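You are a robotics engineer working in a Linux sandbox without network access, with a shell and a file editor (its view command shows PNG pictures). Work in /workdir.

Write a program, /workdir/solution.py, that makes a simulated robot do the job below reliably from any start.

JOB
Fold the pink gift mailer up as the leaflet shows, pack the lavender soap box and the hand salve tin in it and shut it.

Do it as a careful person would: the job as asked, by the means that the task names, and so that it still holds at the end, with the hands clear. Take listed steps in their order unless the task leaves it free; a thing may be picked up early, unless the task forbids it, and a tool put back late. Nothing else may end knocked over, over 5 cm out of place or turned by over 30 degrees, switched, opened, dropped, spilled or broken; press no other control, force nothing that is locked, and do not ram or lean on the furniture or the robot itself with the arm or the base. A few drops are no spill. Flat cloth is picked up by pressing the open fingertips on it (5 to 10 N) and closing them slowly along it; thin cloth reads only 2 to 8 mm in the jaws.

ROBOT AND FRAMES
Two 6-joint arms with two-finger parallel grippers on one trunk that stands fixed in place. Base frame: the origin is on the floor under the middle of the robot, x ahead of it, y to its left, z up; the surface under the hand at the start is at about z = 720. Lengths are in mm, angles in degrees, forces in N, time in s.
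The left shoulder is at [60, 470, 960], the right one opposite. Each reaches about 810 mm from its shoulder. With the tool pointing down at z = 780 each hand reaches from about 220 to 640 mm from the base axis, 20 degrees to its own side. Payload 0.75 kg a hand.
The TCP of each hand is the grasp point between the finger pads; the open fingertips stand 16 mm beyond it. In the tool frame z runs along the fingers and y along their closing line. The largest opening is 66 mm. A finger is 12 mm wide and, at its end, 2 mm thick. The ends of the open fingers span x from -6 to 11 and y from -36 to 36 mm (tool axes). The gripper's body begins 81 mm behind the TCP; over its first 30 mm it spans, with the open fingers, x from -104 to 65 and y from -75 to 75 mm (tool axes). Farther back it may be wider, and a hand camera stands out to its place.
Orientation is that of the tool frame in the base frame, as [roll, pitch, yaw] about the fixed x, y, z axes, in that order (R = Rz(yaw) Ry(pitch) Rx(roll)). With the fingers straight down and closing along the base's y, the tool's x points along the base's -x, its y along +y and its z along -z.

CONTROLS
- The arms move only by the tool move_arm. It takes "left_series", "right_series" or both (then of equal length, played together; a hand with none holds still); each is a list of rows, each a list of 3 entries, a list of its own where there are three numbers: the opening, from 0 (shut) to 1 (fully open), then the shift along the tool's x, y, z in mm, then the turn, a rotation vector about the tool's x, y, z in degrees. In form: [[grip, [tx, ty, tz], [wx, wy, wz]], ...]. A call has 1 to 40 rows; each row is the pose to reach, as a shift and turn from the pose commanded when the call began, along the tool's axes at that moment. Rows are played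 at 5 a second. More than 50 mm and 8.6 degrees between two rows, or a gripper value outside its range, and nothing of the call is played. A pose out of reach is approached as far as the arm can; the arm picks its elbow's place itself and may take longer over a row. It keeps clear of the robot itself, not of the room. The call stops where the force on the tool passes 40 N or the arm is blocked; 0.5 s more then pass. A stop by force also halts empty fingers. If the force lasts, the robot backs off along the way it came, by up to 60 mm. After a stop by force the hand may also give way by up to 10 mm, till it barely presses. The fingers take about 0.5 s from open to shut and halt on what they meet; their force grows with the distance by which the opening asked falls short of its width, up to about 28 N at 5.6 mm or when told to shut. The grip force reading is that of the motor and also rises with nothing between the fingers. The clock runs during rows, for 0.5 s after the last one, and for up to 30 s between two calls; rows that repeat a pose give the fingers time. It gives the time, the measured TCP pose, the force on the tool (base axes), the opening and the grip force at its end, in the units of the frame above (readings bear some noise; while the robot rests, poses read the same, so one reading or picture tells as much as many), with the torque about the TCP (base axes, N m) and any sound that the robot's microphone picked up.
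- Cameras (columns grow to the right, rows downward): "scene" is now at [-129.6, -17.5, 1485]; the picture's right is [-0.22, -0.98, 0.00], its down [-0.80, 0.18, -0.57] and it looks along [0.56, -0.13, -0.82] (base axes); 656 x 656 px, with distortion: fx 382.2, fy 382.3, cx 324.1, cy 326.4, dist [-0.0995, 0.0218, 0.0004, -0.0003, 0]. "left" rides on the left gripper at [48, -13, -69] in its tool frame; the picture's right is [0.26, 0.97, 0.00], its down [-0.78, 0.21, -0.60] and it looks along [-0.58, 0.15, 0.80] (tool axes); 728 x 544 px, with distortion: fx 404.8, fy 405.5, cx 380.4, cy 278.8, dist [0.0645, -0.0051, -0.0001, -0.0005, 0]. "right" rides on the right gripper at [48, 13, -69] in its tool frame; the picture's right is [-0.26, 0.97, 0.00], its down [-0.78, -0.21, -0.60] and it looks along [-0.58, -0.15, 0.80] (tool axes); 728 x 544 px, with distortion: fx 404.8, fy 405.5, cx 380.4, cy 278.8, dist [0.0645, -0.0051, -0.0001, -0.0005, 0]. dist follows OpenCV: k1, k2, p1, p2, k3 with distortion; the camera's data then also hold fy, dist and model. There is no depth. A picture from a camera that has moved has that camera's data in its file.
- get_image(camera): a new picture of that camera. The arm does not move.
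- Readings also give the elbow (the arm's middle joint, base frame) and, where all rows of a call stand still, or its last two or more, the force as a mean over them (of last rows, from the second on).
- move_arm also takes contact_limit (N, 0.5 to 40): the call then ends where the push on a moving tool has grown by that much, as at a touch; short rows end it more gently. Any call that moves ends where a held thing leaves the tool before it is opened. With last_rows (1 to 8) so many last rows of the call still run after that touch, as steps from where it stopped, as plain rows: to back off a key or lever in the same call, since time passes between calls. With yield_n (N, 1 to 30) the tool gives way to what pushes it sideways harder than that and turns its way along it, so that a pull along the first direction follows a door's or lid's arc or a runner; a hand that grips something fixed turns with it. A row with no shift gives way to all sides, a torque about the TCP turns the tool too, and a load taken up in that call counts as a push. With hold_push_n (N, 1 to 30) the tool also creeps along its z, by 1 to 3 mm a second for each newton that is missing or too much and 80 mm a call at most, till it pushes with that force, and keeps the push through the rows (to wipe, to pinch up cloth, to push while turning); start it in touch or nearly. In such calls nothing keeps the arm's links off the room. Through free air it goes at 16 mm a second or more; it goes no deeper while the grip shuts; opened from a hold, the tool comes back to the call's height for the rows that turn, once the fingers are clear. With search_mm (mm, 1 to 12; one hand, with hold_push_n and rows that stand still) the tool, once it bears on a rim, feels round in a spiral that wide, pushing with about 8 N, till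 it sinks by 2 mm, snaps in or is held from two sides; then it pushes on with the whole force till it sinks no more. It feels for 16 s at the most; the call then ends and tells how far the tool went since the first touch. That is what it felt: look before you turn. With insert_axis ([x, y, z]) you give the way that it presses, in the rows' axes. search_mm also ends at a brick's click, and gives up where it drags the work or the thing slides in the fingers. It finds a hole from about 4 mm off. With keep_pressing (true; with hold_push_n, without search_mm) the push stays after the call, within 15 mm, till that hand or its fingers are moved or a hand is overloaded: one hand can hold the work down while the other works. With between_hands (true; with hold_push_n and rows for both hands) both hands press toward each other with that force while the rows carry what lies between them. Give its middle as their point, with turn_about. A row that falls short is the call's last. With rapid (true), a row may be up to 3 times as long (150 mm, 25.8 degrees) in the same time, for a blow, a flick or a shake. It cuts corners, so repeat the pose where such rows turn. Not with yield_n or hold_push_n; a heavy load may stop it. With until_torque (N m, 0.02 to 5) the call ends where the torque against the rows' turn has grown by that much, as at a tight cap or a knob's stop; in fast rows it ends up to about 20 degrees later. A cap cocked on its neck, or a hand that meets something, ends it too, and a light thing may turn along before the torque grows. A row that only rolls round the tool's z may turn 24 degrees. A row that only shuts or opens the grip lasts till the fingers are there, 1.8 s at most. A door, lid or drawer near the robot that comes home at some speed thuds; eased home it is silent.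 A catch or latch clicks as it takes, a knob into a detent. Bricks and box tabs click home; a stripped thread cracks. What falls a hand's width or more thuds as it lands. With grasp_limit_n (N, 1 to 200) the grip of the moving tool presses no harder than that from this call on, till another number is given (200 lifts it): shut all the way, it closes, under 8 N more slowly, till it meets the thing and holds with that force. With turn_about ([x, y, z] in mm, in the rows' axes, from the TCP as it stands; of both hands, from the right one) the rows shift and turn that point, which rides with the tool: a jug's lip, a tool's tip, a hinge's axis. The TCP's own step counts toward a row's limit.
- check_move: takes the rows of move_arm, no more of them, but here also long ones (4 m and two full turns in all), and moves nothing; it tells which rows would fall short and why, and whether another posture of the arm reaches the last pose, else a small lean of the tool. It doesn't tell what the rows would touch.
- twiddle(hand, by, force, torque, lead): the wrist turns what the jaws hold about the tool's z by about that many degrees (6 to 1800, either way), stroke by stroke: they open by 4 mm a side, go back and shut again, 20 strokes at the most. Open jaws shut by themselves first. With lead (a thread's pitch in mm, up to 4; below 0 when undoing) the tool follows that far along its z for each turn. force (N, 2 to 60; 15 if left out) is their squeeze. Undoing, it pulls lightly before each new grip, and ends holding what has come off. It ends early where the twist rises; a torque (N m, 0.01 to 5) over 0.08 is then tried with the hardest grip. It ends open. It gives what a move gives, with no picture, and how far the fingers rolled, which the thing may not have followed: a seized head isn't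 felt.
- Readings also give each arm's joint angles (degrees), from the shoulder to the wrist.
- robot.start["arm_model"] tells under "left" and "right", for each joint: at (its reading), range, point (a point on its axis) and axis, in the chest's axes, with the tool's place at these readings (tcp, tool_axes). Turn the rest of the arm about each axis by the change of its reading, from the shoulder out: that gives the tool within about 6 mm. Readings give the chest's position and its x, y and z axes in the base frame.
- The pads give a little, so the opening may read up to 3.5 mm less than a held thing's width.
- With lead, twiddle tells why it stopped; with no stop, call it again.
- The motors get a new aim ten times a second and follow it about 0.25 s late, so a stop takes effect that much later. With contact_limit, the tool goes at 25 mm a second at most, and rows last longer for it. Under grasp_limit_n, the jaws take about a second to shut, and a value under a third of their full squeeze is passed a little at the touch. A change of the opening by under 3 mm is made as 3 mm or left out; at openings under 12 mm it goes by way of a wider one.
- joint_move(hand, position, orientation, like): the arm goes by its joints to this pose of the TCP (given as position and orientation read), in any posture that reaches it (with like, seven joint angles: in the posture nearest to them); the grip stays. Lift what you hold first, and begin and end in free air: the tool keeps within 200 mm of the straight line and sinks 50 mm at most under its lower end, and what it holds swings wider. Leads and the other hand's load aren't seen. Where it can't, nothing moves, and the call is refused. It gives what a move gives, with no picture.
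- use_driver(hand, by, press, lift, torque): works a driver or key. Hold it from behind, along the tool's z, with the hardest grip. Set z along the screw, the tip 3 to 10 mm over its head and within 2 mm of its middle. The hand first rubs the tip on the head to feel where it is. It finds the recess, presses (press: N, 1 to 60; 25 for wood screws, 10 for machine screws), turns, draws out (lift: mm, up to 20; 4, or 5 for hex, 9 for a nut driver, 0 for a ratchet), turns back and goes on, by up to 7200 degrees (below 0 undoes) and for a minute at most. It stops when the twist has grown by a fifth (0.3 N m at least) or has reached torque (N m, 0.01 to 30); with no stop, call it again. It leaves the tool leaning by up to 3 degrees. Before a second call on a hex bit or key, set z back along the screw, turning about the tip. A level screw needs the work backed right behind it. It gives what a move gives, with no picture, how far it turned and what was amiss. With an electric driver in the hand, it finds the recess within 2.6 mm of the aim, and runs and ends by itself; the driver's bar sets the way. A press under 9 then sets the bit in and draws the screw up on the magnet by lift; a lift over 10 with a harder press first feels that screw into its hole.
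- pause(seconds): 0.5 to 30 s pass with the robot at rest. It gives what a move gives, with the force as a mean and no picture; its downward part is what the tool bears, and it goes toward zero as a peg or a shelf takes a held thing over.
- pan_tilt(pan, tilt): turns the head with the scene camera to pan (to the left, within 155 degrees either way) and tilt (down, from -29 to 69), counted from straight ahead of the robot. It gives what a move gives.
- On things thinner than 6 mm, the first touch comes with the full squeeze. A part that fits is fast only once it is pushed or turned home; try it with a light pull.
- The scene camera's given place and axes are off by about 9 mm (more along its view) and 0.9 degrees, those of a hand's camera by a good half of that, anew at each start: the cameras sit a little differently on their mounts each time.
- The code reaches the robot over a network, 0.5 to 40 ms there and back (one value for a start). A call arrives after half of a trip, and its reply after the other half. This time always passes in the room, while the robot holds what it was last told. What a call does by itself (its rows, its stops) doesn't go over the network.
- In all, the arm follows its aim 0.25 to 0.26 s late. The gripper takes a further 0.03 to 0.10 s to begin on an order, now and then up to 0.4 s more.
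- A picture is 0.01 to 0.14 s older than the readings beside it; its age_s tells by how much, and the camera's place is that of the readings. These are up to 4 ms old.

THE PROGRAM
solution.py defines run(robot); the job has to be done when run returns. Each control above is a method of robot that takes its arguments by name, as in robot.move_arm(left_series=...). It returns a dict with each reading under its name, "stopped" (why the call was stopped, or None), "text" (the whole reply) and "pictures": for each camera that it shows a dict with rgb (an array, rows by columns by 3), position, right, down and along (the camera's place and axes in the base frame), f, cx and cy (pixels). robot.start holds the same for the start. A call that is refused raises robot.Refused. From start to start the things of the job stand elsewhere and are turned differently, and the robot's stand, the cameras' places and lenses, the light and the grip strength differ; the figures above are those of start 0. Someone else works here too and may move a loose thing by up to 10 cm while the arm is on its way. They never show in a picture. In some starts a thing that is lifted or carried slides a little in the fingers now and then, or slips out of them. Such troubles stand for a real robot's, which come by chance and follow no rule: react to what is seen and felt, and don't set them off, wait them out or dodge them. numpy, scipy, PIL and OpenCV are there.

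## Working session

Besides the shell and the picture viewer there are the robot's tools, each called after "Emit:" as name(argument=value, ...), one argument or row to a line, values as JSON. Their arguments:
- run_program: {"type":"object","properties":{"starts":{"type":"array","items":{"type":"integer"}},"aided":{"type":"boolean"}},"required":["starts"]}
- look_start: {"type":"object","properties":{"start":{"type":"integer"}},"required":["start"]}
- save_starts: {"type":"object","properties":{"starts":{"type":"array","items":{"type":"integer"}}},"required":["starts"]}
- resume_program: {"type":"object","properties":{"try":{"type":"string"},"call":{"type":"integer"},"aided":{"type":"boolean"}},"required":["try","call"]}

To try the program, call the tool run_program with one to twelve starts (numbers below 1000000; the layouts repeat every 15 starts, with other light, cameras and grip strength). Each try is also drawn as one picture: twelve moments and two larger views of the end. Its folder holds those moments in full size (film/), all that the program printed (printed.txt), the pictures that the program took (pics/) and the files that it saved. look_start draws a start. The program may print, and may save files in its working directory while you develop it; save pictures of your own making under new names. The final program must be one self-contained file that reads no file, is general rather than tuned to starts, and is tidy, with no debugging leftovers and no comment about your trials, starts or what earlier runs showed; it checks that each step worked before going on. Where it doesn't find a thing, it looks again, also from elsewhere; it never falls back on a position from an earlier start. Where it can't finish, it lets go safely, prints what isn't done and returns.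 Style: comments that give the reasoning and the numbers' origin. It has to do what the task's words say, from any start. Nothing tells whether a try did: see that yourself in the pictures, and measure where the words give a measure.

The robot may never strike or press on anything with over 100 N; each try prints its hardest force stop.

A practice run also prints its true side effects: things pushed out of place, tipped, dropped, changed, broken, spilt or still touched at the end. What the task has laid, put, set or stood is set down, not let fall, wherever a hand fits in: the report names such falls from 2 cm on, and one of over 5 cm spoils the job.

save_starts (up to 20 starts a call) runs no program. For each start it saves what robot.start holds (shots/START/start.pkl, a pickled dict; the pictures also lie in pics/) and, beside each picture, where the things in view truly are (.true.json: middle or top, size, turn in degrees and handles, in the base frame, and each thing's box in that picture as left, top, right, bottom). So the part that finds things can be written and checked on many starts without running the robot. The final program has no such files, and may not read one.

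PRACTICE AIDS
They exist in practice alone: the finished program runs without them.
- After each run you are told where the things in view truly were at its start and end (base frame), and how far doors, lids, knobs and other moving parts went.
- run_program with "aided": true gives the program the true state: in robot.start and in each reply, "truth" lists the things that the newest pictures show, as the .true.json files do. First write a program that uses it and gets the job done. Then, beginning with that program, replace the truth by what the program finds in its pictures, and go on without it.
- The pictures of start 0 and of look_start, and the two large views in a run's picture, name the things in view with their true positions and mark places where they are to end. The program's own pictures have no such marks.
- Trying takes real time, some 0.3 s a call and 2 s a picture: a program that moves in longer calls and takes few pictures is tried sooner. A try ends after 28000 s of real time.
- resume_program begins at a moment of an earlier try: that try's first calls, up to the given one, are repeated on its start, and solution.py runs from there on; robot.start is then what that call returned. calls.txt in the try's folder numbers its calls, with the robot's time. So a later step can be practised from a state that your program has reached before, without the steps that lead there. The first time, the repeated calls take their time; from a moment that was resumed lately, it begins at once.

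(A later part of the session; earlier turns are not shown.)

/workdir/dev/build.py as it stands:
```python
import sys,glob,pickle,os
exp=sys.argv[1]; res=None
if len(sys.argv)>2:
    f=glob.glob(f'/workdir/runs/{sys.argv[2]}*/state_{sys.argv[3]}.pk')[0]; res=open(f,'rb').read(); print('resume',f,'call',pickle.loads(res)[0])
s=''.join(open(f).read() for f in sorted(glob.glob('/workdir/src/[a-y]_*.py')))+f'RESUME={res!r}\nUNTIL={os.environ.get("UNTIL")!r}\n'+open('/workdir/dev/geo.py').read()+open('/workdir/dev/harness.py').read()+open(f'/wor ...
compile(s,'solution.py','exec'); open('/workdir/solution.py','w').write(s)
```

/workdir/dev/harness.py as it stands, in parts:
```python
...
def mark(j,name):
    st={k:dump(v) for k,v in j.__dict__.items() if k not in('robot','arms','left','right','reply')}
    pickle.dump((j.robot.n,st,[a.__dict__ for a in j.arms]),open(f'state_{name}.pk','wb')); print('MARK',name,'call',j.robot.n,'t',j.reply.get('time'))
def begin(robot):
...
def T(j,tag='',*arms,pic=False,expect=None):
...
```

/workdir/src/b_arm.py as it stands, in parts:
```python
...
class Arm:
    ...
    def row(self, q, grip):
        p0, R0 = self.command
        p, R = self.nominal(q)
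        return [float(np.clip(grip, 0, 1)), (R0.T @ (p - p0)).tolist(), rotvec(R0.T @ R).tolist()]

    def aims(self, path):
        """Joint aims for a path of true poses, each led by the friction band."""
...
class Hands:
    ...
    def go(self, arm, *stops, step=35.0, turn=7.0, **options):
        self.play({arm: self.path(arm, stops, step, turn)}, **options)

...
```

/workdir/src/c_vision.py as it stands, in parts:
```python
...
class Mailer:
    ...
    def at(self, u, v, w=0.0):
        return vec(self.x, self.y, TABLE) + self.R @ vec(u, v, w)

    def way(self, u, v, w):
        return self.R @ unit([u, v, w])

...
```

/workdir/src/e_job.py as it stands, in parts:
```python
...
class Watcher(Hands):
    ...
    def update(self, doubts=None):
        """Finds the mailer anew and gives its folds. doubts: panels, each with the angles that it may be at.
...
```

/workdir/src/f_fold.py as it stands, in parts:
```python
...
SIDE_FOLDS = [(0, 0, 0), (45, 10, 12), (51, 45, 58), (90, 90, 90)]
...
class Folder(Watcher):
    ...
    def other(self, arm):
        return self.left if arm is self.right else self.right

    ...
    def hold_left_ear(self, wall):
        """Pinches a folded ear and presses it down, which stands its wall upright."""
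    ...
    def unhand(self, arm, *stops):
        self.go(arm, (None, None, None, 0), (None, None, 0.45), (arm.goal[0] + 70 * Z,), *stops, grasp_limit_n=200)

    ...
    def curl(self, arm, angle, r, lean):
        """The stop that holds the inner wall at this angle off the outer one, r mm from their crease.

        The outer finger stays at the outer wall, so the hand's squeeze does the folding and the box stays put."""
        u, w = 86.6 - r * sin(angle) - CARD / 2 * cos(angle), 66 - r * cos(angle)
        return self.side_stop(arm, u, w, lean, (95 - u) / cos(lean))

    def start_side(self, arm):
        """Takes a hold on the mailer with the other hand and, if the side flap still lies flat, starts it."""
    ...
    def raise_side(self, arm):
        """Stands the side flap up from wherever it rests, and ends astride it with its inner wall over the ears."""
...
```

Emit:
resume_program(
  try="runs/068_start0",
  call=139,
  aided=true,
)

```text
start 0: the program ran to its end; ended at 625 s after 137 calls; force stops 0; side effects: none; picture: runs/077_start0/film.png
truly, at the start (base frame, mm): pink gift mailer middle [312.0, -7.0, 721.0], turned -114.0 degrees; lavender soap box middle [301.0, -417.0, 733.0], turned -76.0 degrees; pink gift mailer inside top [316.0, -9.0, 723.0], turned -114.0 degrees; hand salve tin middle [393.0, -401.0, 732.0], turned -80.0 degrees; pink gift mailer front wall middle [229.0, 29.0, 721.0], turned to 0.0 degrees (shut 90.0, open 0.0); pink gift mailer right outer wall middle [262.0, -122.0, 721.0], turned to -0.0 degrees (shut 90.0, open 0.0); pink gift mailer back wall middle [395.0, -43.0, 721.0], turned to -0.0 degrees (shut 90.0, open 0.0); pink gift mailer right wall top middle [248.0, -154.0, 721.0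], turned to 0.0 degrees (shut 90.0, open 0.0); pink gift mailer right back ear middle [347.0, -149.0, 721.0], turned to 0.0 degrees (shut 90.0, open 0.0); pink gift mailer left outer wall middle [362.0, 107.0, 721.0], turned to -0.0 degrees (shut 90.0, open 0.0); pink gift mailer right inner wall middle [234.0, -185.0, 721.0], turned to 0.0 degrees (shut 90.0, open 0.0); outer shower door middle [168.0, -645.0, 944.0], slid to 0.0 (shut 0.0, open 580.0); pink gift mailer left front ear middle [276.0, 135.0, 721.0], turned to -0.0 degrees (shut 90.0, open 0.0); pink gift mailer left back ear middle [440.0, 64.0, 721.0], turned to 0.0 degrees (shut 90.0, open 0.0); pink gift mailer left wall top middle [376.0, 139.0, 721.0], turned to 0.0 degrees (shut 90.0, open 0.0); pink gift mailer lid middle [476.0, -79.0, 721.0], turned to -0.0 degrees (shut 90.0, open 0.0)
truly, at the end (base frame, mm): pink gift mailer middle [405.0, 28.0, 721.0], turned -88.0 degrees; lavender soap box middle [301.0, -417.0, 733.0], turned -76.0 degrees; pink gift mailer inside top [409.0, 29.0, 723.0], turned -88.0 degrees; hand salve tin middle [393.0, -401.0, 732.0], turned -80.0 degrees; pink gift mailer right wall top middle [410.0, -108.0, 771.0], turned to 21.5 degrees (shut 90.0, open 0.0); pink gift mailer right inner wall middle [409.0, -83.0, 790.0], turned to 80.9 degrees (shut 90.0, open 0.0); pink gift mailer right lid wing middle [483.0, -74.0, 842.0], turned to 1.4 degrees (shut 90.0, open 0.0); pink gift mailer left inner wall middle [396.0, 222.0, 723.0], turned to 0.3 degrees (shut 90.0, open 0.0); pink gift mailer right outer wall middle [409.0, -86.0, 745.0], turned to 47.8 degrees (shut 90.0, open 0.0); pink gift mailer left wall top middle [398.0, 188.0, 722.0], turned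 to 0.5 degrees (shut 90.0, open 0.0); pink gift mailer left lid wing middle [475.0, 137.0, 842.0], turned to 0.0 degrees (shut 90.0, open 0.0); pink gift mailer left front ear middle [365.0, 125.0, 752.0], turned to 71.4 degrees (shut 90.0, open 0.0); pink gift mailer left outer wall middle [399.0, 153.0, 722.0], turned to 0.5 degrees (shut 90.0, open 0.0); pink gift mailer left back ear middle [438.0, 128.0, 754.0], turned to 72.7 degrees (shut 90.0, open 0.0); bamboo gift tray middle [346.0, -409.0, 725.0], turned -80.0 degrees; pink gift mailer lid middle [479.0, 32.0, 841.0], turned to -1.2 degrees (shut 90.0, open 0.0)
truly, parts that move: pink gift mailer front wall turns from 90 (shut) to 0 (open) degrees: 0 at the start, 0 to 92.4 on the way, 88.4 at the end; pink gift mailer right outer wall turns from 90 (shut) to 0 (open) degrees: -0 at the start, -0.1 to 90.6 on the way, 47.8 at the end; pink gift mailer back wall turns from 90 (shut) to 0 (open) degrees: -0 at the start, -0 to 92.3 on the way, 91.5 at the end; pink gift mailer right wall top turns from 90 (shut) to 0 (open) degrees: 0 at the start, -7.1 to 98.5 on the way, 21.5 at the end; pink gift mailer right back ear turns from 90 (shut) to 0 (open) degrees: 0 at the start, 0 to 121.9 on the way, 80.4 at the end; pink gift mailer left outer wall turns from 90 (shut) to 0 (open) degrees: -0 at the start, -0 to 4 on the way, 0.5 at the end; pink gift mailer right inner wall turns from 90 (shut) to 0 (open) degrees: 0 at the start, 0 to 139.8 on the way, 80.9 at the end; outer shower door slides from 0 (shut) to 580 (open) mm: 0 at the start, 0 to 0 on the way, 0 at the end
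] -0.8 tilt 1 z 723.0 | r miss [ 1 -2 -3] F [-4 3 -4] w 8 d405/lid:-0 d405/tuck:-4 f+/right front ear:1 f+/right top:-0 f+/right inner:-2
[233] slid: B=89 lfe=68 rT=61 rI=119 | off [ 0.7 -2.4] -0.8 | r miss [ 2 -2 -2] F [ 1 -2 10] w 9 d405/lid:-2 d405/tuck:-3 f+/right top:1 f+/right inner:-1 d405/right wing:0
[236] seated: B=88 rfe=88 rbe=86 lfe=66 lbe=70 rO=49 rT=30 rI=91 | off [ 1.9 -3.5] -0.9 | r miss [1 1 0] F [-5 4 18] w 0 d405/tuck:-0 f+/right inner:0 f-/right inner:0
   see [405.4  27.8 -87.8] 0.87 {'back': 83, 'right outer': 46, 'right top': 51, 'right inner': 57} err [ 0.9 -2.2  0.1]
RETRY 239 the right wall does not stand [('roll_side', 1339), ('check', 57)]
[239] failed: F=88 B=82 lid=-2 rfe=85 rbe=81 lfe=68 rT=26 rI=81 | off [-2.2 -0.8] -0.1
MARK fail3 call 239 t 548.7
   see [405.5  27.7 -87.8] 0.88 {'back': 83, 'right outer': 45, 'right top': 52, 'right inner': 57} err [ 1.  -2.2  0.1]
   see [405.5  27.8 -87.8] 0.89 {'back': 83} err [ 0.9 -2.2  0.2]
[255] astride: F=87 B=79 rfe=88 rbe=87 rO=78 | off [-2.2 -0.8] -0.2 | r miss [ 4 3 -2] F [ 4 -2 2] w 56
[259] ear held: F=92 B=77 rfe=89 rbe=85 lfe=76 rO=74 | off [-6. 3.6] -2.3 | l miss [ 3 3 23] F [-12 -12 34] w 19 f+/left front ear:-1
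[263] ear held: F=88 B=85 rfe=88 rbe=87 lfe=74 lbe=77 | off [-7.2 8.6] -3.7 | l miss [-7 9 2] F [-3 2 10] w 2 f+/left back ear:-0 f-/left back ear:-0 f-/left front ear:-6
[264] curl 22: B=91 rfe=96 rbe=122 rO=91 rT=-3 rI=119 rW=-4 | off [-8.5 9.7] -2.3 | r miss [-15 6 32] F [ 12 -12 28] w 41 f-/right outer:1 f+/right inner:-1
MARK curlright call 264 t 601.6
[266] squeezed: rfe=90 rbe=90 lfe=71 rT=34 rI=132 rW=-2 | off [-4.9 8.5] -1.8 | r miss [-6 6 20] F [ 1 -2 12] w 12 f+/right inner:-2
MARK sqright call 266 t 607.9
[268] squeezed again: lfe=68 lbe=73 rT=56 rI=123 | off [0.3 6.3] -1.1 tilt 1 z 722.0 | r miss [ 1 0 -2] F [-4 4 -3] w 8 f+/right front ear:1 f+/right top:-0 f+/right inner:-2
[270] slid: rT=60 rI=120 | off [1.1 5.1] -1.5 | r miss [ 2 -1 -0] F [ 1 -2 12] w 9 f+/right top:1 f+/right inner:-2
[273] seated: rfe=85 rbe=88 rO=48 rT=27 rI=94 rW=1 | off [1. 4.6] -1.5 | r miss [-0 -1 0] F [-4 2 22] w 0 f+/right inner:1 f-/right inner:1
   see [409.   23.7 -88.2] 0.91 {'back': 83, 'right outer': 46, 'right top': 44, 'right inner': 60} err [ 0.1 -1.6  0.2]
RETRY 276 the right wall does not stand [('roll_side', 1339), ('check', 57)]
[276] failed: B=82 rbe=80 lfe=71 rT=22 rI=81 | off [-1.6 -0.1] -0.2
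MARK fail4 call 276 t 624.8
STOP the right wall does not stand
```

```bash
cd /workdir && cat runs/077_start0/printed.txt | cut -c1-260
```

```text
   see [410.   14.3 -88.9] 0.96 {'back': 75, 'right outer': 0, 'right top': -1, 'right inner': 0} err [ 0.1 -1.6 -0. ]
   see [410.2  14.5 -89. ] 0.95 {'back': 75} err [ 0.3 -1.5 -0.1]
[148] nipped: rfe=81 rbe=79 lfe=82 lbe=81 | off [-1.5 -0.3] 0.1 | r miss [ 1 -1 -0] F [ 0 -0 14] w 66 f-/right outer:0 f-/right top:-0 f+/right inner:0 f+/table:1
[149] tilted: rfe=84 rT=11 rI=23 | off [-1.5 -0.3] 0.1 | r miss [ 1 -1 -0] F [ 5 -4 16] w 64 f-/right back ear:-4 f-/right front ear:-6 f-/right outer:0 f-/right top:-0 f+/right inner:-1 f-/right inner:1
   see [410.   13.8 -88.8] 0.95 {'back': 75} err [ 0.1 -1.9  0. ]
[159] under: F=82 B=76 rfe=81 rT=7 rI=21 | off [-2.1 -0.1] -0.0 | r miss [ 2 -1 1] F [8 1 0] w 0
[161] astride: rfe=89 rbe=91 rO=89 rT=47 rI=33 | off [-2.1 -0.1] -0.0 | r miss [-0 2 3] F [ 2 -3 4] w 57 f+/right inner:1
[165] ear held: F=92 lfe=90 rT=51 rI=30 | off [-6.1 0. ] -0.0 | l miss [-1 0 1] F [-4 -5 10] w 2 f+/left front ear:-1 f-/left front ear:-0
[169] ear held: F=90 B=89 rbe=90 lfe=81 lbe=72 rO=90 rI=29 | off [-3.1 -0.4] -1.0 | l miss [-4 3 0] F [-2 1 8] w 2 f+/left back ear:-1 f-/left back ear:0 f-/left front ear:-3
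[170] curl 22: B=92 lbe=74 rT=98 rI=62 | off [-4.1 2.9] 1.2 | r miss [ 5 19 13] F [ 9 -3 11] w 29 d405/lid:-5 d405/tuck:-0 f+/right inner:-1 d405/right wing:-6
MARK curlright call 170 t 416.3
[172] squeezed: lbe=71 rO=89 rT=96 rI=66 lO=4 | off [ 0.2 -1.1] -0.0 tilt 4 z 728.0 | r miss [-5 13 16] F [-5 4 3] w 19 d405/lid:-0 d405/tuck:-13 f-/right outer:-1 f-/right top:0
MARK sqright call 172 t 420.2
[174] squeezed again: lfe=78 lbe=70 rT=94 rI=68 | off [ 2.9 -0.5] 0.9 tilt 4 z 728.0 | r miss [-2 14 12] F [-5 4 2] w 19 d405/lid:-1 d405/tuck:-12 f-/right outer:-1 f-/right top:-0
[176] squeezed again: lfe=77 lbe=68 rT=88 rI=76 | off [ 3.8 -1.2] 1.2 tilt 4 z 727.0 | r miss [-0 13 12] F [-4 4 2] w 18 d405/lid:-2 d405/tuck:-12 f-/right outer:-1 f-/right top:-0
[178] squeezed again: lfe=75 rT=83 rI=84 | off [4.9 0.1] 2.1 tilt 3 z 727.0 | r miss [ 1 14 11] F [-2 4 3] w 17 d405/lid:-3 d405/tuck:-11 f-/right outer:-1 f-/right top:-0
RETRY 178 the right inner wall does not lie against the outer one [('roll_side', 1334), ('close_side', 1299), ('check', 57)]
[178] failed: | off [4.9 0.1] 2.1 tilt 3 z 727.0
MARK fail1 call 178 t 428.1
   see [401.   12.1 -81.8] 0.78 {'back': 84, 'right outer': 51, 'right top': 53, 'right inner': 55} err [ 0.4 -1.9 -0. ]
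   see [401.   12.3 -81.8] 0.91 {'back': 84} err [ 0.4 -1.7 -0. ]
[194] astride: F=87 B=81 lid=1 tuck=-1 rbe=87 lfe=81 rO=80 rT=55 rI=49 lO=0 | off [-1.7 0.1] -0.2 | r miss [ 4 3 -1] F [ 4 -2 2] w 56
[198] ear held: F=92 rbe=86 lfe=92 rO=76 | off [-6.7 1.4] -0.4 | l miss [-1 -3 -1] F [-5 -4 7] w 3 f+/left front ear:-1 f-/left front ear:1
[202] ear held: F=88 B=92 rfe=87 rbe=89 lfe=82 lbe=94 rO=65 rT=58 rI=50 | off [-12. 10.6] -5.8 | l miss [ 4 7 13] F [-1 1 15] w 0 f+/left back ear:-1 f-/left back ear:0 f+/left front ear:1 f-/left front ear:1
RETRY 202 the fingers missed the left back ear [('roll_side', 1330), ('hold_left_ear', 1216), ('check', 57)]
[202] failed: | off [-12. 10.6] -5.8
MARK fail2 call 202 t 475.4
   see [408.2  32.7 -87.5] 0.95 {'back': 83, 'right outer': 52, 'right top': 48, 'right inner': 58} err [ 0.4 -1.9  0.2]
   see [408.2  32.7 -87.4] 0.93 {'back': 83} err [ 0.4 -1.5  0.1]
[218] astride: F=87 B=80 rfe=88 rbe=87 lfe=75 lbe=81 rO=80 rT=55 rI=49 | off [-1.5 -0.3] -0.1 | r miss [ 4 2 -1] F [ 5 -3 2] w 56
[222] ear held: F=92 B=80 rbe=86 lfe=91 rO=75 | off [-7.8 1.2] -1.1 | l miss [-3 -3 -1] F [-4 -4 6] w 3 f+/left front ear:-1 f-/left front ear:1
[226] ear held: F=88 B=92 lid=0 rbe=89 lfe=81 lbe=76 | off [-7.8 2.3] -3.0 | l miss [-6 6 2] F [-3 1 9] w 2 f+/left back ear:-1 f-/left back ear:-0 f-/left front ear:-6
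[227] curl 22: F=91 B=82 rfe=90 lfe=78 lbe=80 rO=86 rT=9 rI=125 rW=8 | off [-11.9 6.2] -0.7 | r miss [-10 9 27] F [10 -8 25] w 32 f+/right inner:-1
MARK curlright call 227 t 525.9
[229] squeezed: B=91 rbe=90 lfe=71 lbe=74 rO=90 rT=35 rI=132 rW=2 | off [-4.4 0.8] -0.8 | r miss [-6 4 16] F [-1 -0 8] w 12 d405/tuck:-4 f-/right outer:1 f+/right inner:-2
MARK sqright call 229 t 530.9
[231] squeezed again: lfe=69 lbe=72 rT=58 rI=122 | off [ 0.3 -1.4] -0.8 tilt 1 z 723.0 | r miss [ 1 -2 -3] F [-4 3 -4] w 8 d405/lid:-0 d405/tuck:-4 f+/right front ear:1 f+/right top:-0 f+/right inner:-2
[233] slid: B=89 lfe=68 rT=61 rI=119 | off [ 0.7 -2.4] -0.8 | r miss [ 2 -2 -2] F [ 1 -2 10] w 9 d405/lid:-2 d405/tuck:-3 f+/right top:1 f+/right inner:-1 d405/right wing:0
[236] seated: B=88 rfe=88 rbe=86 lfe=66 lbe=70 rO=49 rT=30 rI=91 | off [ 1.9 -3.5] -0.9 | r miss [1 1 0] F [-5 4 18] w 0 d405/tuck:-0 f+/right inner:0 f-/right inner:0
   see [405.4  27.8 -87.8] 0.87 {'back': 83, 'right outer': 46, 'right top': 51, 'right inner': 57} err [ 0.9 -2.2  0.1]
RETRY 239 the right wall does not stand [('roll_side', 1339), ('check', 57)]
[239] failed: F=88 B=82 lid=-2 rfe=85 rbe=81 lfe=68 rT=26 rI=81 | off [-2.2 -0.8] -0.1
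MARK fail3 call 239 t 548.7
   see [405.5  27.7 -87.8] 0.88 {'back': 83, 'right outer': 45, 'right top': 52, 'right inner': 57} err [ 1.  -2.2  0.1]
   see [405.5  27.8 -87.8] 0.89 {'back': 83} err [ 0.9 -2.2  0.2]
[255] astride: F=87 B=79 rfe=88 rbe=87 rO=78 | off [-2.2 -0.8] -0.2 | r miss [ 4 3 -2] F [ 4 -2 2] w 56
[259] ear held: F=92 B=77 rfe=89 rbe=85 lfe=76 rO=74 | off [-6. 3.6] -2.3 | l miss [ 3 3 23] F [-12 -12 34] w 19 f+/left front ear:-1
[263] ear held: F=88 B=85 rfe=88 rbe=87 lfe=74 lbe=77 | off [-7.2 8.6] -3.7 | l miss [-7 9 2] F [-3 2 10] w 2 f+/left back ear:-0 f-/left back ear:-0 f-/left front ear:-6
[264] curl 22: B=91 rfe=96 rbe=122 rO=91 rT=-3 rI=119 rW=-4 | off [-8.5 9.7] -2.3 | r miss [-15 6 32] F [ 12 -12 28] w 41 f-/right outer:1 f+/right inner:-1
MARK curlright call 264 t 601.6
[266] squeezed: rfe=90 rbe=90 lfe=71 rT=34 rI=132 rW=-2 | off [-4.9 8.5] -1.8 | r miss [-6 6 20] F [ 1 -2 12] w 12 f+/right inner:-2
MARK sqright call 266 t 607.9
[268] squeezed again: lfe=68 lbe=73 rT=56 rI=123 | off [0.3 6.3] -1.1 tilt 1 z 722.0 | r miss [ 1 0 -2] F [-4 4 -3] w 8 f+/right front ear:1 f+/right top:-0 f+/right inner:-2
[270] slid: rT=60 rI=120 | off [1.1 5.1] -1.5 | r miss [ 2 -1 -0] F [ 1 -2 12] w 9 f+/right top:1 f+/right inner:-2
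[273] seated: rfe=85 rbe=88 rO=48 rT=27 rI=94 rW=1 | off [1. 4.6] -1.5 | r miss [-0 -1 0] F [-4 2 22] w 0 f+/right inner:1 f-/right inner:1
   see [409.   23.7 -88.2] 0.91 {'back': 83, 'right outer': 46, 'right top': 44, 'right inner': 60} err [ 0.1 -1.6  0.2]
RETRY 276 the right wall does not stand [('roll_side', 1339), ('check', 57)]
[276] failed: B=82 rbe=80 lfe=71 rT=22 rI=81 | off [-1.6 -0.1] -0.2
MARK fail4 call 276 t 624.8
STOP the right wall does not stand
```

View /workdir/runs/077_start0/film.png

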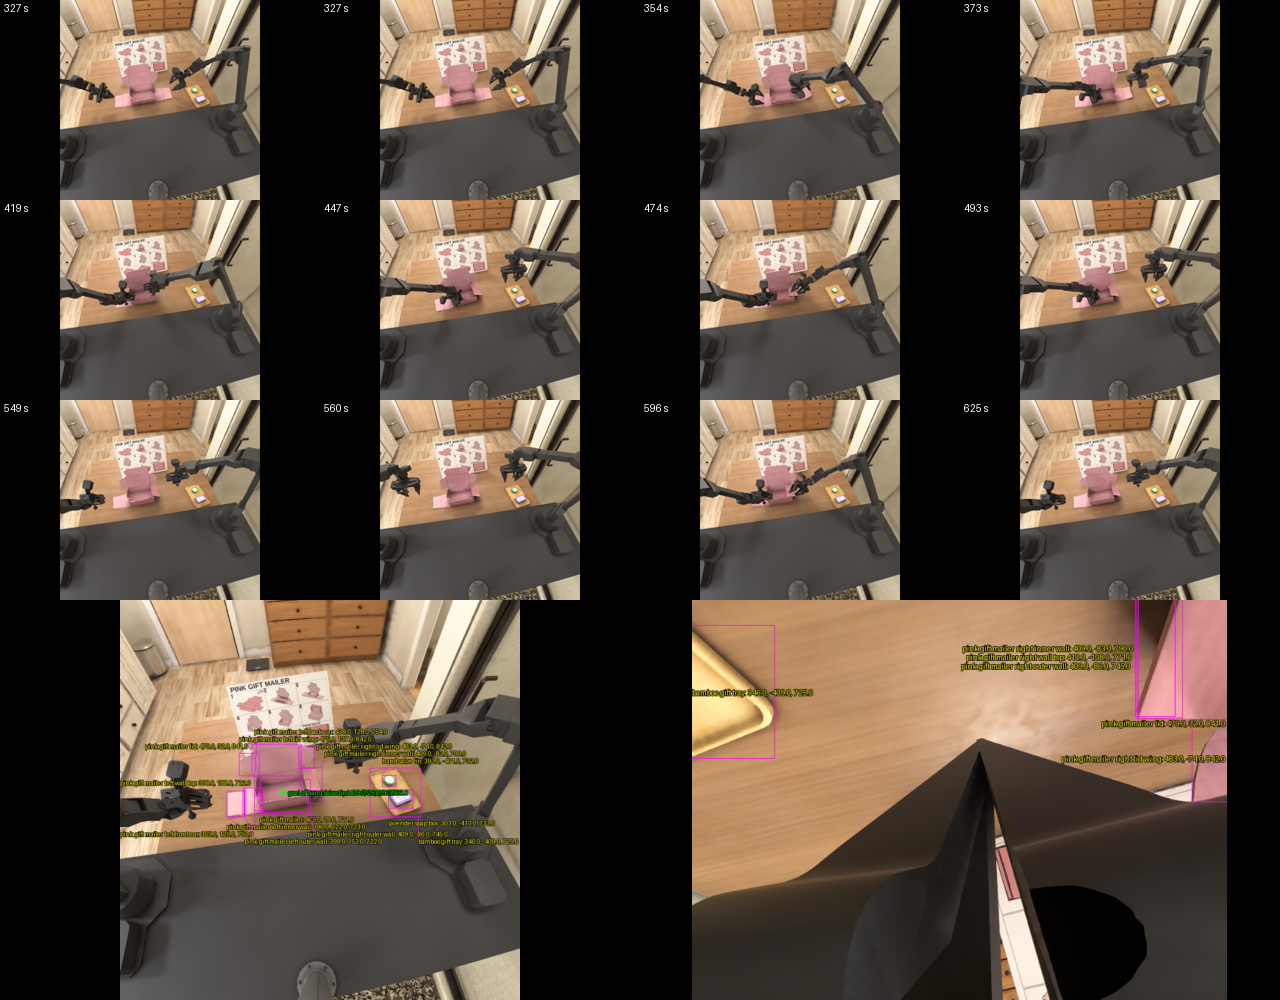

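```bash
cd /workdir && ls runs/077_start0 runs/077_start0/film | head -60; sed -n 1,60p runs/077_start0/calls.txt | cut -c1-220 | tail -35; cat dev/geo.py
```

```text
runs/077_start0:
calls.txt
film
film.png
p140_scene.pkl
p140_scene.png
p144_scene.pkl
p144_scene.png
p157_scene.pkl
p157_scene.png
p188_scene.pkl
p188_scene.png
p192_scene.pkl
p192_scene.png
p212_scene.pkl
p212_scene.png
p216_scene.pkl
p216_scene.png
p239_scene.pkl
p239_scene.png
p249_scene.pkl
p249_scene.png
p253_scene.pkl
p253_scene.png
p276_scene.pkl
p276_scene.png
pics
printed.txt
solution.py
state_curlright.pk
state_fail1.pk
state_fail2.pk
state_fail3.pk
state_fail4.pk
state_sqright.pk

runs/077_start0/film:
00_327s.png
01_327s.png
02_354s.png
03_373s.png
04_419s.png
05_447s.png
06_474s.png
07_493s.png
08_549s.png
09_560s.png
10_596s.png
11_625s.png
26 37.4 s get_image
27 40.3 s move_arm
28 40.3 s get_image
29 42.7 s move_arm
30 42.7 s get_image
31 45.1 s move_arm
32 45.1 s get_image
33 47.7 s move_arm
34 48.7 s pan_tilt
35 48.7 s get_image
36 67.9 s get_image
37 71.2 s move_arm
38 72.6 s move_arm
39 78.3 s move_arm
40 80.5 s move_arm
41 80.5 s get_image
42 85.6 s move_arm
43 86.7 s move_arm
44 87.6 s move_arm
45 87.6 s get_image
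46 90.7 s move_arm
47 92.2 s move_arm
48 93.5 s move_arm
49 100.5 s move_arm
50 103.2 s move_arm
51 106.7 s pause
52 109.8 s move_arm
53 111.0 s move_arm
54 112.9 s move_arm
55 112.9 s get_image
56 118.8 s move_arm
57 120.1 s move_arm
58 125.5 s move_arm
59 127.6 s move_arm
60 127.6 s get_image
from scipy.spatial import ConvexHull
def _box(x,y,z): return np.array([(a,b,c) for a in x for b in y for c in z],float)
def pieces(width):
    """convex pieces of the gripper, tool frame relative to TIP"""
    out={}
    for s in (1,-1):
        h=width/2
        out['f+' if s>0 else 'f-']=np.array([(x,s*(h+y),z) for x,y,z in [(-3,0,16),(9,0,16),(-3,2,16),(9,2,16),(-27,4,-50),(30,4,-50),(-27,30,-50),(30,30,-50),(-27,4,-78),(30,4,-78),(-27,36,-78),(30,36,-78)]],float)
    out['rail']=_box((-37,32),(-75,75),(-78,-102)); out['d405']=np.array([(x,y,z) for y in(-30,30) for x,z in((-118,-120),(-95,-94),(-65,-115),(-75,-140),(-20,-125),(-20,-140))],float)
    out['cube']=_box((40,66),(-25,25),(-74,-97)); out['wrist']=_box((-30,35),(-35,35),(-102,-215))
    return {k:v-TIP for k,v in out.items()}
_H={}
def hulls(width):
    k=round(width)
    if k not in _H: _H[k]={n:(P,ConvexHull(P).equations,ConvexHull(P).simplices) for n,P in pieces(k).items()}
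    return _H[k]
def _grid(o):
    o=np.float32(o); P=[(u,v) for u in np.arange(o[:,0].min(),o[:,0].max(),4) for v in np.arange(o[:,1].min(),o[:,1].max(),4) if cv2.pointPolygonTest(o,(float(u),float(v)),False)>=0]
    P+=[a+(b-a)*t for a,b in zip(o,np.roll(o,-1,0)) for t in np.arange(0,1,2/np.linalg.norm(b-a))]
    return np.column_stack([np.array(P),np.full(len(P),CARD/2)])
GRID={n:_grid(p[3]) for n,p in PANELS.items()}
def clash(m,tip,R,width,margin=0,other=None):
    out=[]
    for n,G in GRID.items():
        A,t=m.frame(n); P=(G@A.T+t-tip)@R
        for k,(V,E,_) in hulls(width).items():
            d=(P@E[:,:3].T+E[:,3]).max(1).min()-CARD/2
            if d<margin: out.append(f'{k}/{n}:{d:.0f}')
    for k,(V,E,_) in hulls(width).items():
        W=V@R.T+tip
        if W[:,2].min()-TABLE<margin: out.append(f'{k}/table:{W[:,2].min()-TABLE:.0f}')
        if other:
            S=np.concatenate([W+(np.roll(W,i,0)-W)*t for i in range(1,len(W)//2+1) for t in(0,.25,.5,.75)])
            for k2,(V2,E2,_) in hulls(other[2]).items():
                d=(((S-other[0])@other[1])@E2[:,:3].T+E2[:,3]).max(1).min()
                if d<20: out.append(f'{k}/OTHER {k2}:{d:.0f}')
    return out
def draw(m,hands,eye=(0.5,-1,0.6),size=420,scale=1.05):
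    e=m.R@unit(eye); r=unit(np.cross(Z,e)); u=np.cross(e,r); c=m.at(0,0,70); im=np.full((size,size,3),235,np.uint8); zb=np.full((size,size),-1e9); yy,xx=np.mgrid[:size,:size]
    def poly(P,col,edge):
        Q=np.column_stack([size/2+scale*(P-c)@r,size/2-scale*(P-c)@u,(P-c)@e]); n=np.cross(Q[1]-Q[0],Q[-1]-Q[0])
        if abs(n[2])<1e-6: return
        k=np.zeros((size,size),np.uint8); cv2.fillPoly(k,[np.int32(Q[:,:2].round())],1)
        if edge: cv2.polylines(k,[np.int32(Q[:,:2].round())],True,2)
        z=np.clip(Q[0,2]-(n[0]*(xx-Q[0,0])+n[1]*(yy-Q[0,1]))/n[2],Q[:,2].min(),Q[:,2].max()); ok=(k>0)&(z>zb-.5); zb[ok]=z[ok]
        sh=.55+.45*abs(unit(np.cross(P[1]-P[0],P[-1]-P[0]))@unit([.3,.5,1])); im[ok]=np.array(col)*sh; im[ok&(k==2)]=(60,40,90)
    for n,p in PANELS.items(): poly(np.array([m.on(n,*q,CARD/2) for q in p[3]]),(200,170,255),True)
    for (tip,R,w),col in zip(hands,((200,140,90),(110,170,110))):
        for V,E,S in hulls(w).values():
            for s in S: poly(V[s]@R.T+tip,col,False)
    return im
```

```bash
cd /workdir && python3 -c "
import cv2
im=cv2.imread('runs/077_start0/film/04_419s.png'); print(im.shape)
h,w=im.shape[:2]
c=im[int(h*.25):int(h*.62),int(w*.15):int(w*.8)]
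cv2.imwrite('/tmp/c.png',cv2.resize(c,None,fx=1100/c.shape[1],fy=1100/c.shape[1],interpolation=cv2.INTER_CUBIC))"
cat > dev/e45.py <<'E'
def run(robot):
    j=begin(robot); arm,other=j.right,j.left
    j.update({"right outer, right top, right inner": SIDE_FOLDS})
    j.start_side(arm); j.raise_side(arm)
    j.go(other, (None, None, 0, 0), (other.goal[0] + 95 * Z,), (j.mailer.at(-130, -30, 130),))
    mark(j,'astride')
    j.hold_left_ear("front"); j.unhand(other); j.hold_left_ear("back")
    mark(j,'held')
    curls = (75, 28, 48), (60, 32, 38), (45, 40, 22), (32, 48, 9), (22, 50, 3)
    for g in curls:
        path=j.path(arm,[j.curl(arm,*g)],5,5); way=arm.way.copy()
        rows=[arm.row(*r) for r in arm.aims(path)]; arm.way=way
        print(j.robot.check_move(right_series=rows)['text'][:600])
        j.go(arm,j.curl(arm,*g),step=5,turn=5); T(j,f'curl {g}',arm,other,pic=True); print('   dq',arm.q-arm.aimed,'q',arm.q,other.q, other.q-other.aimed)
E
python3 dev/build.py e45 068_start0 lears
```

```text
(400, 640, 3)
resume /workdir/runs/068_start0/state_lears.pk call 139
```

View /tmp/c.png

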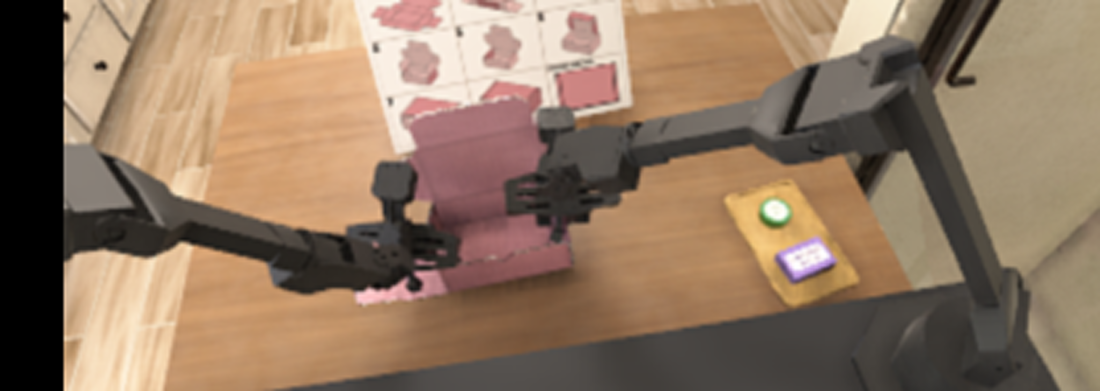

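Emit:
resume_program(
  try="runs/068_start0",
  call=139,
  aided=true,
)

```text
start 0: the program ran to its end; ended at 419 s after 40 calls; force stops 0; side effects: gift mailer left back ear is still touched; gift mailer right inner is still touched; gift mailer left front ear is still touched; gift mailer right dust is still touched; picture: runs/078_start0/film.png
truly, at the start (base frame, mm): pink gift mailer middle [312.0, -7.0, 721.0], turned -114.0 degrees; lavender soap box middle [301.0, -417.0, 733.0], turned -76.0 degrees; pink gift mailer inside top [316.0, -9.0, 723.0], turned -114.0 degrees; hand salve tin middle [393.0, -401.0, 732.0], turned -80.0 degrees; pink gift mailer front wall middle [229.0, 29.0, 721.0], turned to 0.0 degrees (shut 90.0, open 0.0); pink gift mailer right outer wall middle [262.0, -122.0, 721.0], turned to -0.0 degrees (shut 90.0, open 0.0); pink gift mailer back wall middle [395.0, -43.0, 721.0], turned to -0.0 degrees (shut 90.0, open 0.0); pink gift mailer right wall top middle [248.0, -154.0, 721.0], turned to 0.0 degrees (shut 90.0, open 0.0); pink gift mailer right back ear middle [347.0, -149.0, 721.0], turned to 0.0 degrees (shut 90.0, open 0.0); pink gift mailer left outer wall middle [362.0, 107.0, 721.0], turned to -0.0 degrees (shut 90.0, open 0.0); pink gift mailer right inner wall middle [234.0, -185.0, 721.0], turned to 0.0 degrees (shut 90.0, open 0.0); outer shower door middle [168.0, -645.0, 944.0], slid to 0.0 (shut 0.0, open 580.0); pink gift mailer left front ear middle [276.0, 135.0, 721.0], turned to -0.0 degrees (shut 90.0, open 0.0); pink gift mailer left back ear middle [440.0, 64.0, 721.0], turned to 0.0 degrees (shut 90.0, open 0.0); pink gift mailer left wall top middle [376.0,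 139.0, 721.0], turned to 0.0 degrees (shut 90.0, open 0.0); pink gift mailer lid middle [476.0, -79.0, 721.0], turned to -0.0 degrees (shut 90.0, open 0.0)
truly, at the end (base frame, mm): pink gift mailer middle [411.0, 19.0, 721.0], turned -86.0 degrees; lavender soap box middle [301.0, -417.0, 733.0], turned -76.0 degrees; pink gift mailer inside top [415.0, 19.0, 723.0], turned -86.0 degrees; hand salve tin middle [393.0, -401.0, 732.0], turned -80.0 degrees; pink gift mailer right outer wall middle [418.0, -75.0, 753.0], turned to 89.7 degrees (shut 90.0, open 0.0); pink gift mailer right wall top middle [418.0, -71.0, 784.0], turned to 98.7 degrees (shut 90.0, open 0.0); pink gift mailer right inner wall middle [417.0, -57.0, 754.0], turned to 61.3 degrees (shut 90.0, open 0.0); pink gift mailer left back ear middle [439.0, 119.0, 752.0], turned to 71.8 degrees (shut 90.0, open 0.0); pink gift mailer left front ear middle [371.0, 112.0, 752.0], turned to 77.3 degrees (shut 90.0, open 0.0); pink gift mailer left outer wall middle [403.0, 143.0, 722.0], turned to 0.2 degrees (shut 90.0, open 0.0); pink gift mailer left wall top middle [400.0, 178.0, 722.0], turned to 0.6 degrees (shut 90.0, open 0.0); pink gift mailer left lid wing middle [464.0, 128.0, 843.0], turned to 0.0 degrees (shut 90.0, open 0.0); pink gift mailer right lid wing middle [478.0, -82.0, 843.0], turned to 0.8 degrees (shut 90.0, open 0.0); pink gift mailer left inner wall middle [398.0, 212.0, 722.0], turned to 0.3 degrees (shut 90.0, open 0.0); pink gift mailer front wall middle [352.0, 14.0, 753.0], turned to 89.7 degrees (shut 90.0, open 0.0); pink gift mailer back wall middle [470.0, 23.0, 753.0], turned to 89.6 degrees (shut 90.0, open 0.0)
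truly, parts that move: pink gift mailer front wall turns from 90 (shut) to 0 (open) degrees: 0 at the start, 0 to 92.3 on the way, 89.7 at the end; pink gift mailer right outer wall turns from 90 (shut) to 0 (open) degrees: -0 at the start, -0 to 90.7 on the way, 89.7 at the end; pink gift mailer back wall turns from 90 (shut) to 0 (open) degrees: -0 at the start, -0 to 89.6 on the way, 89.6 at the end; pink gift mailer right wall top turns from 90 (shut) to 0 (open) degrees: 0 at the start, -1 to 99.4 on the way, 98.7 at the end; pink gift mailer right back ear turns from 90 (shut) to 0 (open) degrees: 0 at the start, 0 to 97.2 on the way, 89.5 at the end; pink gift mailer left outer wall turns from 90 (shut) to 0 (open) degrees: -0 at the start, -0 to 0.2 on the way, 0.2 at the end; pink gift mailer right inner wall turns from 90 (shut) to 0 (open) degrees: 0 at the start, 0 to 61.3 on the way, 61.3 at the end; outer shower door slides from 0 (shut) to 580 (open) mm: 0 at the start, 0 to 0 on the way, 0 at the end
 F [10 0 0] w 0
[161] astride: rfe=89 rbe=94 rO=89 rT=56 rI=27 | off [-2.4 0.1] 0.1 | r miss [1 2 2] F [ 2 -2 4] w 54 f+/right inner:0
MARK astride call 162 t 392.4
[165] ear held: F=92 rbe=90 lfe=90 rO=87 rT=60 rI=23 | off [-7.4 1. ] -0.1 | l miss [-2 -0 0] F [-4 -3 10] w 2 f+/left front ear:-1 f-/left front ear:0
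[169] ear held: F=89 B=89 lfe=81 lbe=73 rO=90 rI=21 | off [-2.4 0.9] -0.8 | l miss [-4 3 1] F [-2 1 8] w 2 f+/left back ear:-1 f-/left back ear:0 f-/left front ear:-3
MARK held call 169 t 411.9
every row is in reach
[171] curl (75, 28, 48): rT=84 | off [-2.4 0.9] -0.8 | r miss [2 2 1] F [1 0 0] w 54 f+/right inner:-0 | l miss [-4 3 1] F [-2 1 9] w 2 f+/left back ear:-1 f-/left back ear:0 f-/left front ear:-3
   dq [-0.6  1.4  1.1  0.8  0.1 -0.6] q [ 35.   41.  103.   88.9  37.2 -34. ] [  52.5   36.1  114.3 -112.5   30.3  142. ] [-0.8 -0.3 -0.1  0.1  0.4  0.2]
every row is in reach
[173] curl (60, 32, 38): rT=92 rI=20 | off [-2.5 0.9] -0.8 | r miss [-1 2 5] F [1 0 0] w 46 f+/right inner:-0 d405/right wing:-5 | l miss [-4 3 1] F [-1 1 9] w 2 f+/left back ear:-1 f-/left back ear:0 f-/left front ear:-3
   dq [-0.5  1.6  0.9  0.7  0.4 -0.8] q [ 39.3  37.9 102.2  73.9  27.  -17. ] [  52.5   36.1  114.3 -112.5   30.3  142. ] [-0.8 -0.3 -0.1  0.1  0.4  0.2]
every row is in reach
[175] curl (45, 40, 22): rT=99 rI=28 | off [-2.5 0.9] -0.8 | r miss [-0 4 7] F [ 5 -3 4] w 39 f+/right inner:-1 d405/right wing:-2 | l miss [-4 3 1] F [-2 1 9] w 2 f+/left back ear:-1 f-/left back ear:-0 f-/left front ear:-3
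   dq [-0.6  0.1  1.   0.8  0.1 -0.2] q [47.1 36.4 98.7 20.7 19.5 38.7] [  52.4   36.   114.4 -112.7   30.3  142.1] [-0.9 -0.3 -0.1 -0.1  0.4  0.3]
every row is in reach
[177] curl (32, 48, 9): lfe=80 rI=46 | off [-2.4 2.1] 0.1 | r miss [ 5 14 9] F [ 8 -3 9] w 37 d405/lid:-1 f+/right inner:-1 d405/right wing:-3 | l miss [-5 3 0] F [-3 -0 11] w 2 f+/left back ear:-1 f-/left back ear:-0 f-/left front ear:-3
   dq [-1.8 -0.4  0.7  0.  -0.4  1.2] q [50.9 39.7 90.9 -9.  30.9 67.7] [  52.5   36.   114.5 -112.7   30.4  142.3] [-0.8 -0.3  0.  -0.1  0.5  0.5]
every row is in reach
[179] curl (22, 50, 3): lfe=77 rI=61 | off [-2. 5.2] 2.0 | r miss [ 8 22 12] F [ 9 -1 10] w 30 d405/lid:-2 f+/right inner:-2 d405/right wing:-2 | l miss [-5 3 0] F [-3 -1 10] w 2 f+/left back ear:-1 f-/left back ear:0 f-/left front ear:-4
   dq [-2.8 -0.6  0.5  0.5 -0.7  1.5] q [ 51.7  41.4  87.1 -14.8  37.2  73. ] [  52.5   36.   114.4 -112.4   30.5  142.2] [-0.8 -0.3 -0.   0.3  0.6  0.4]
```

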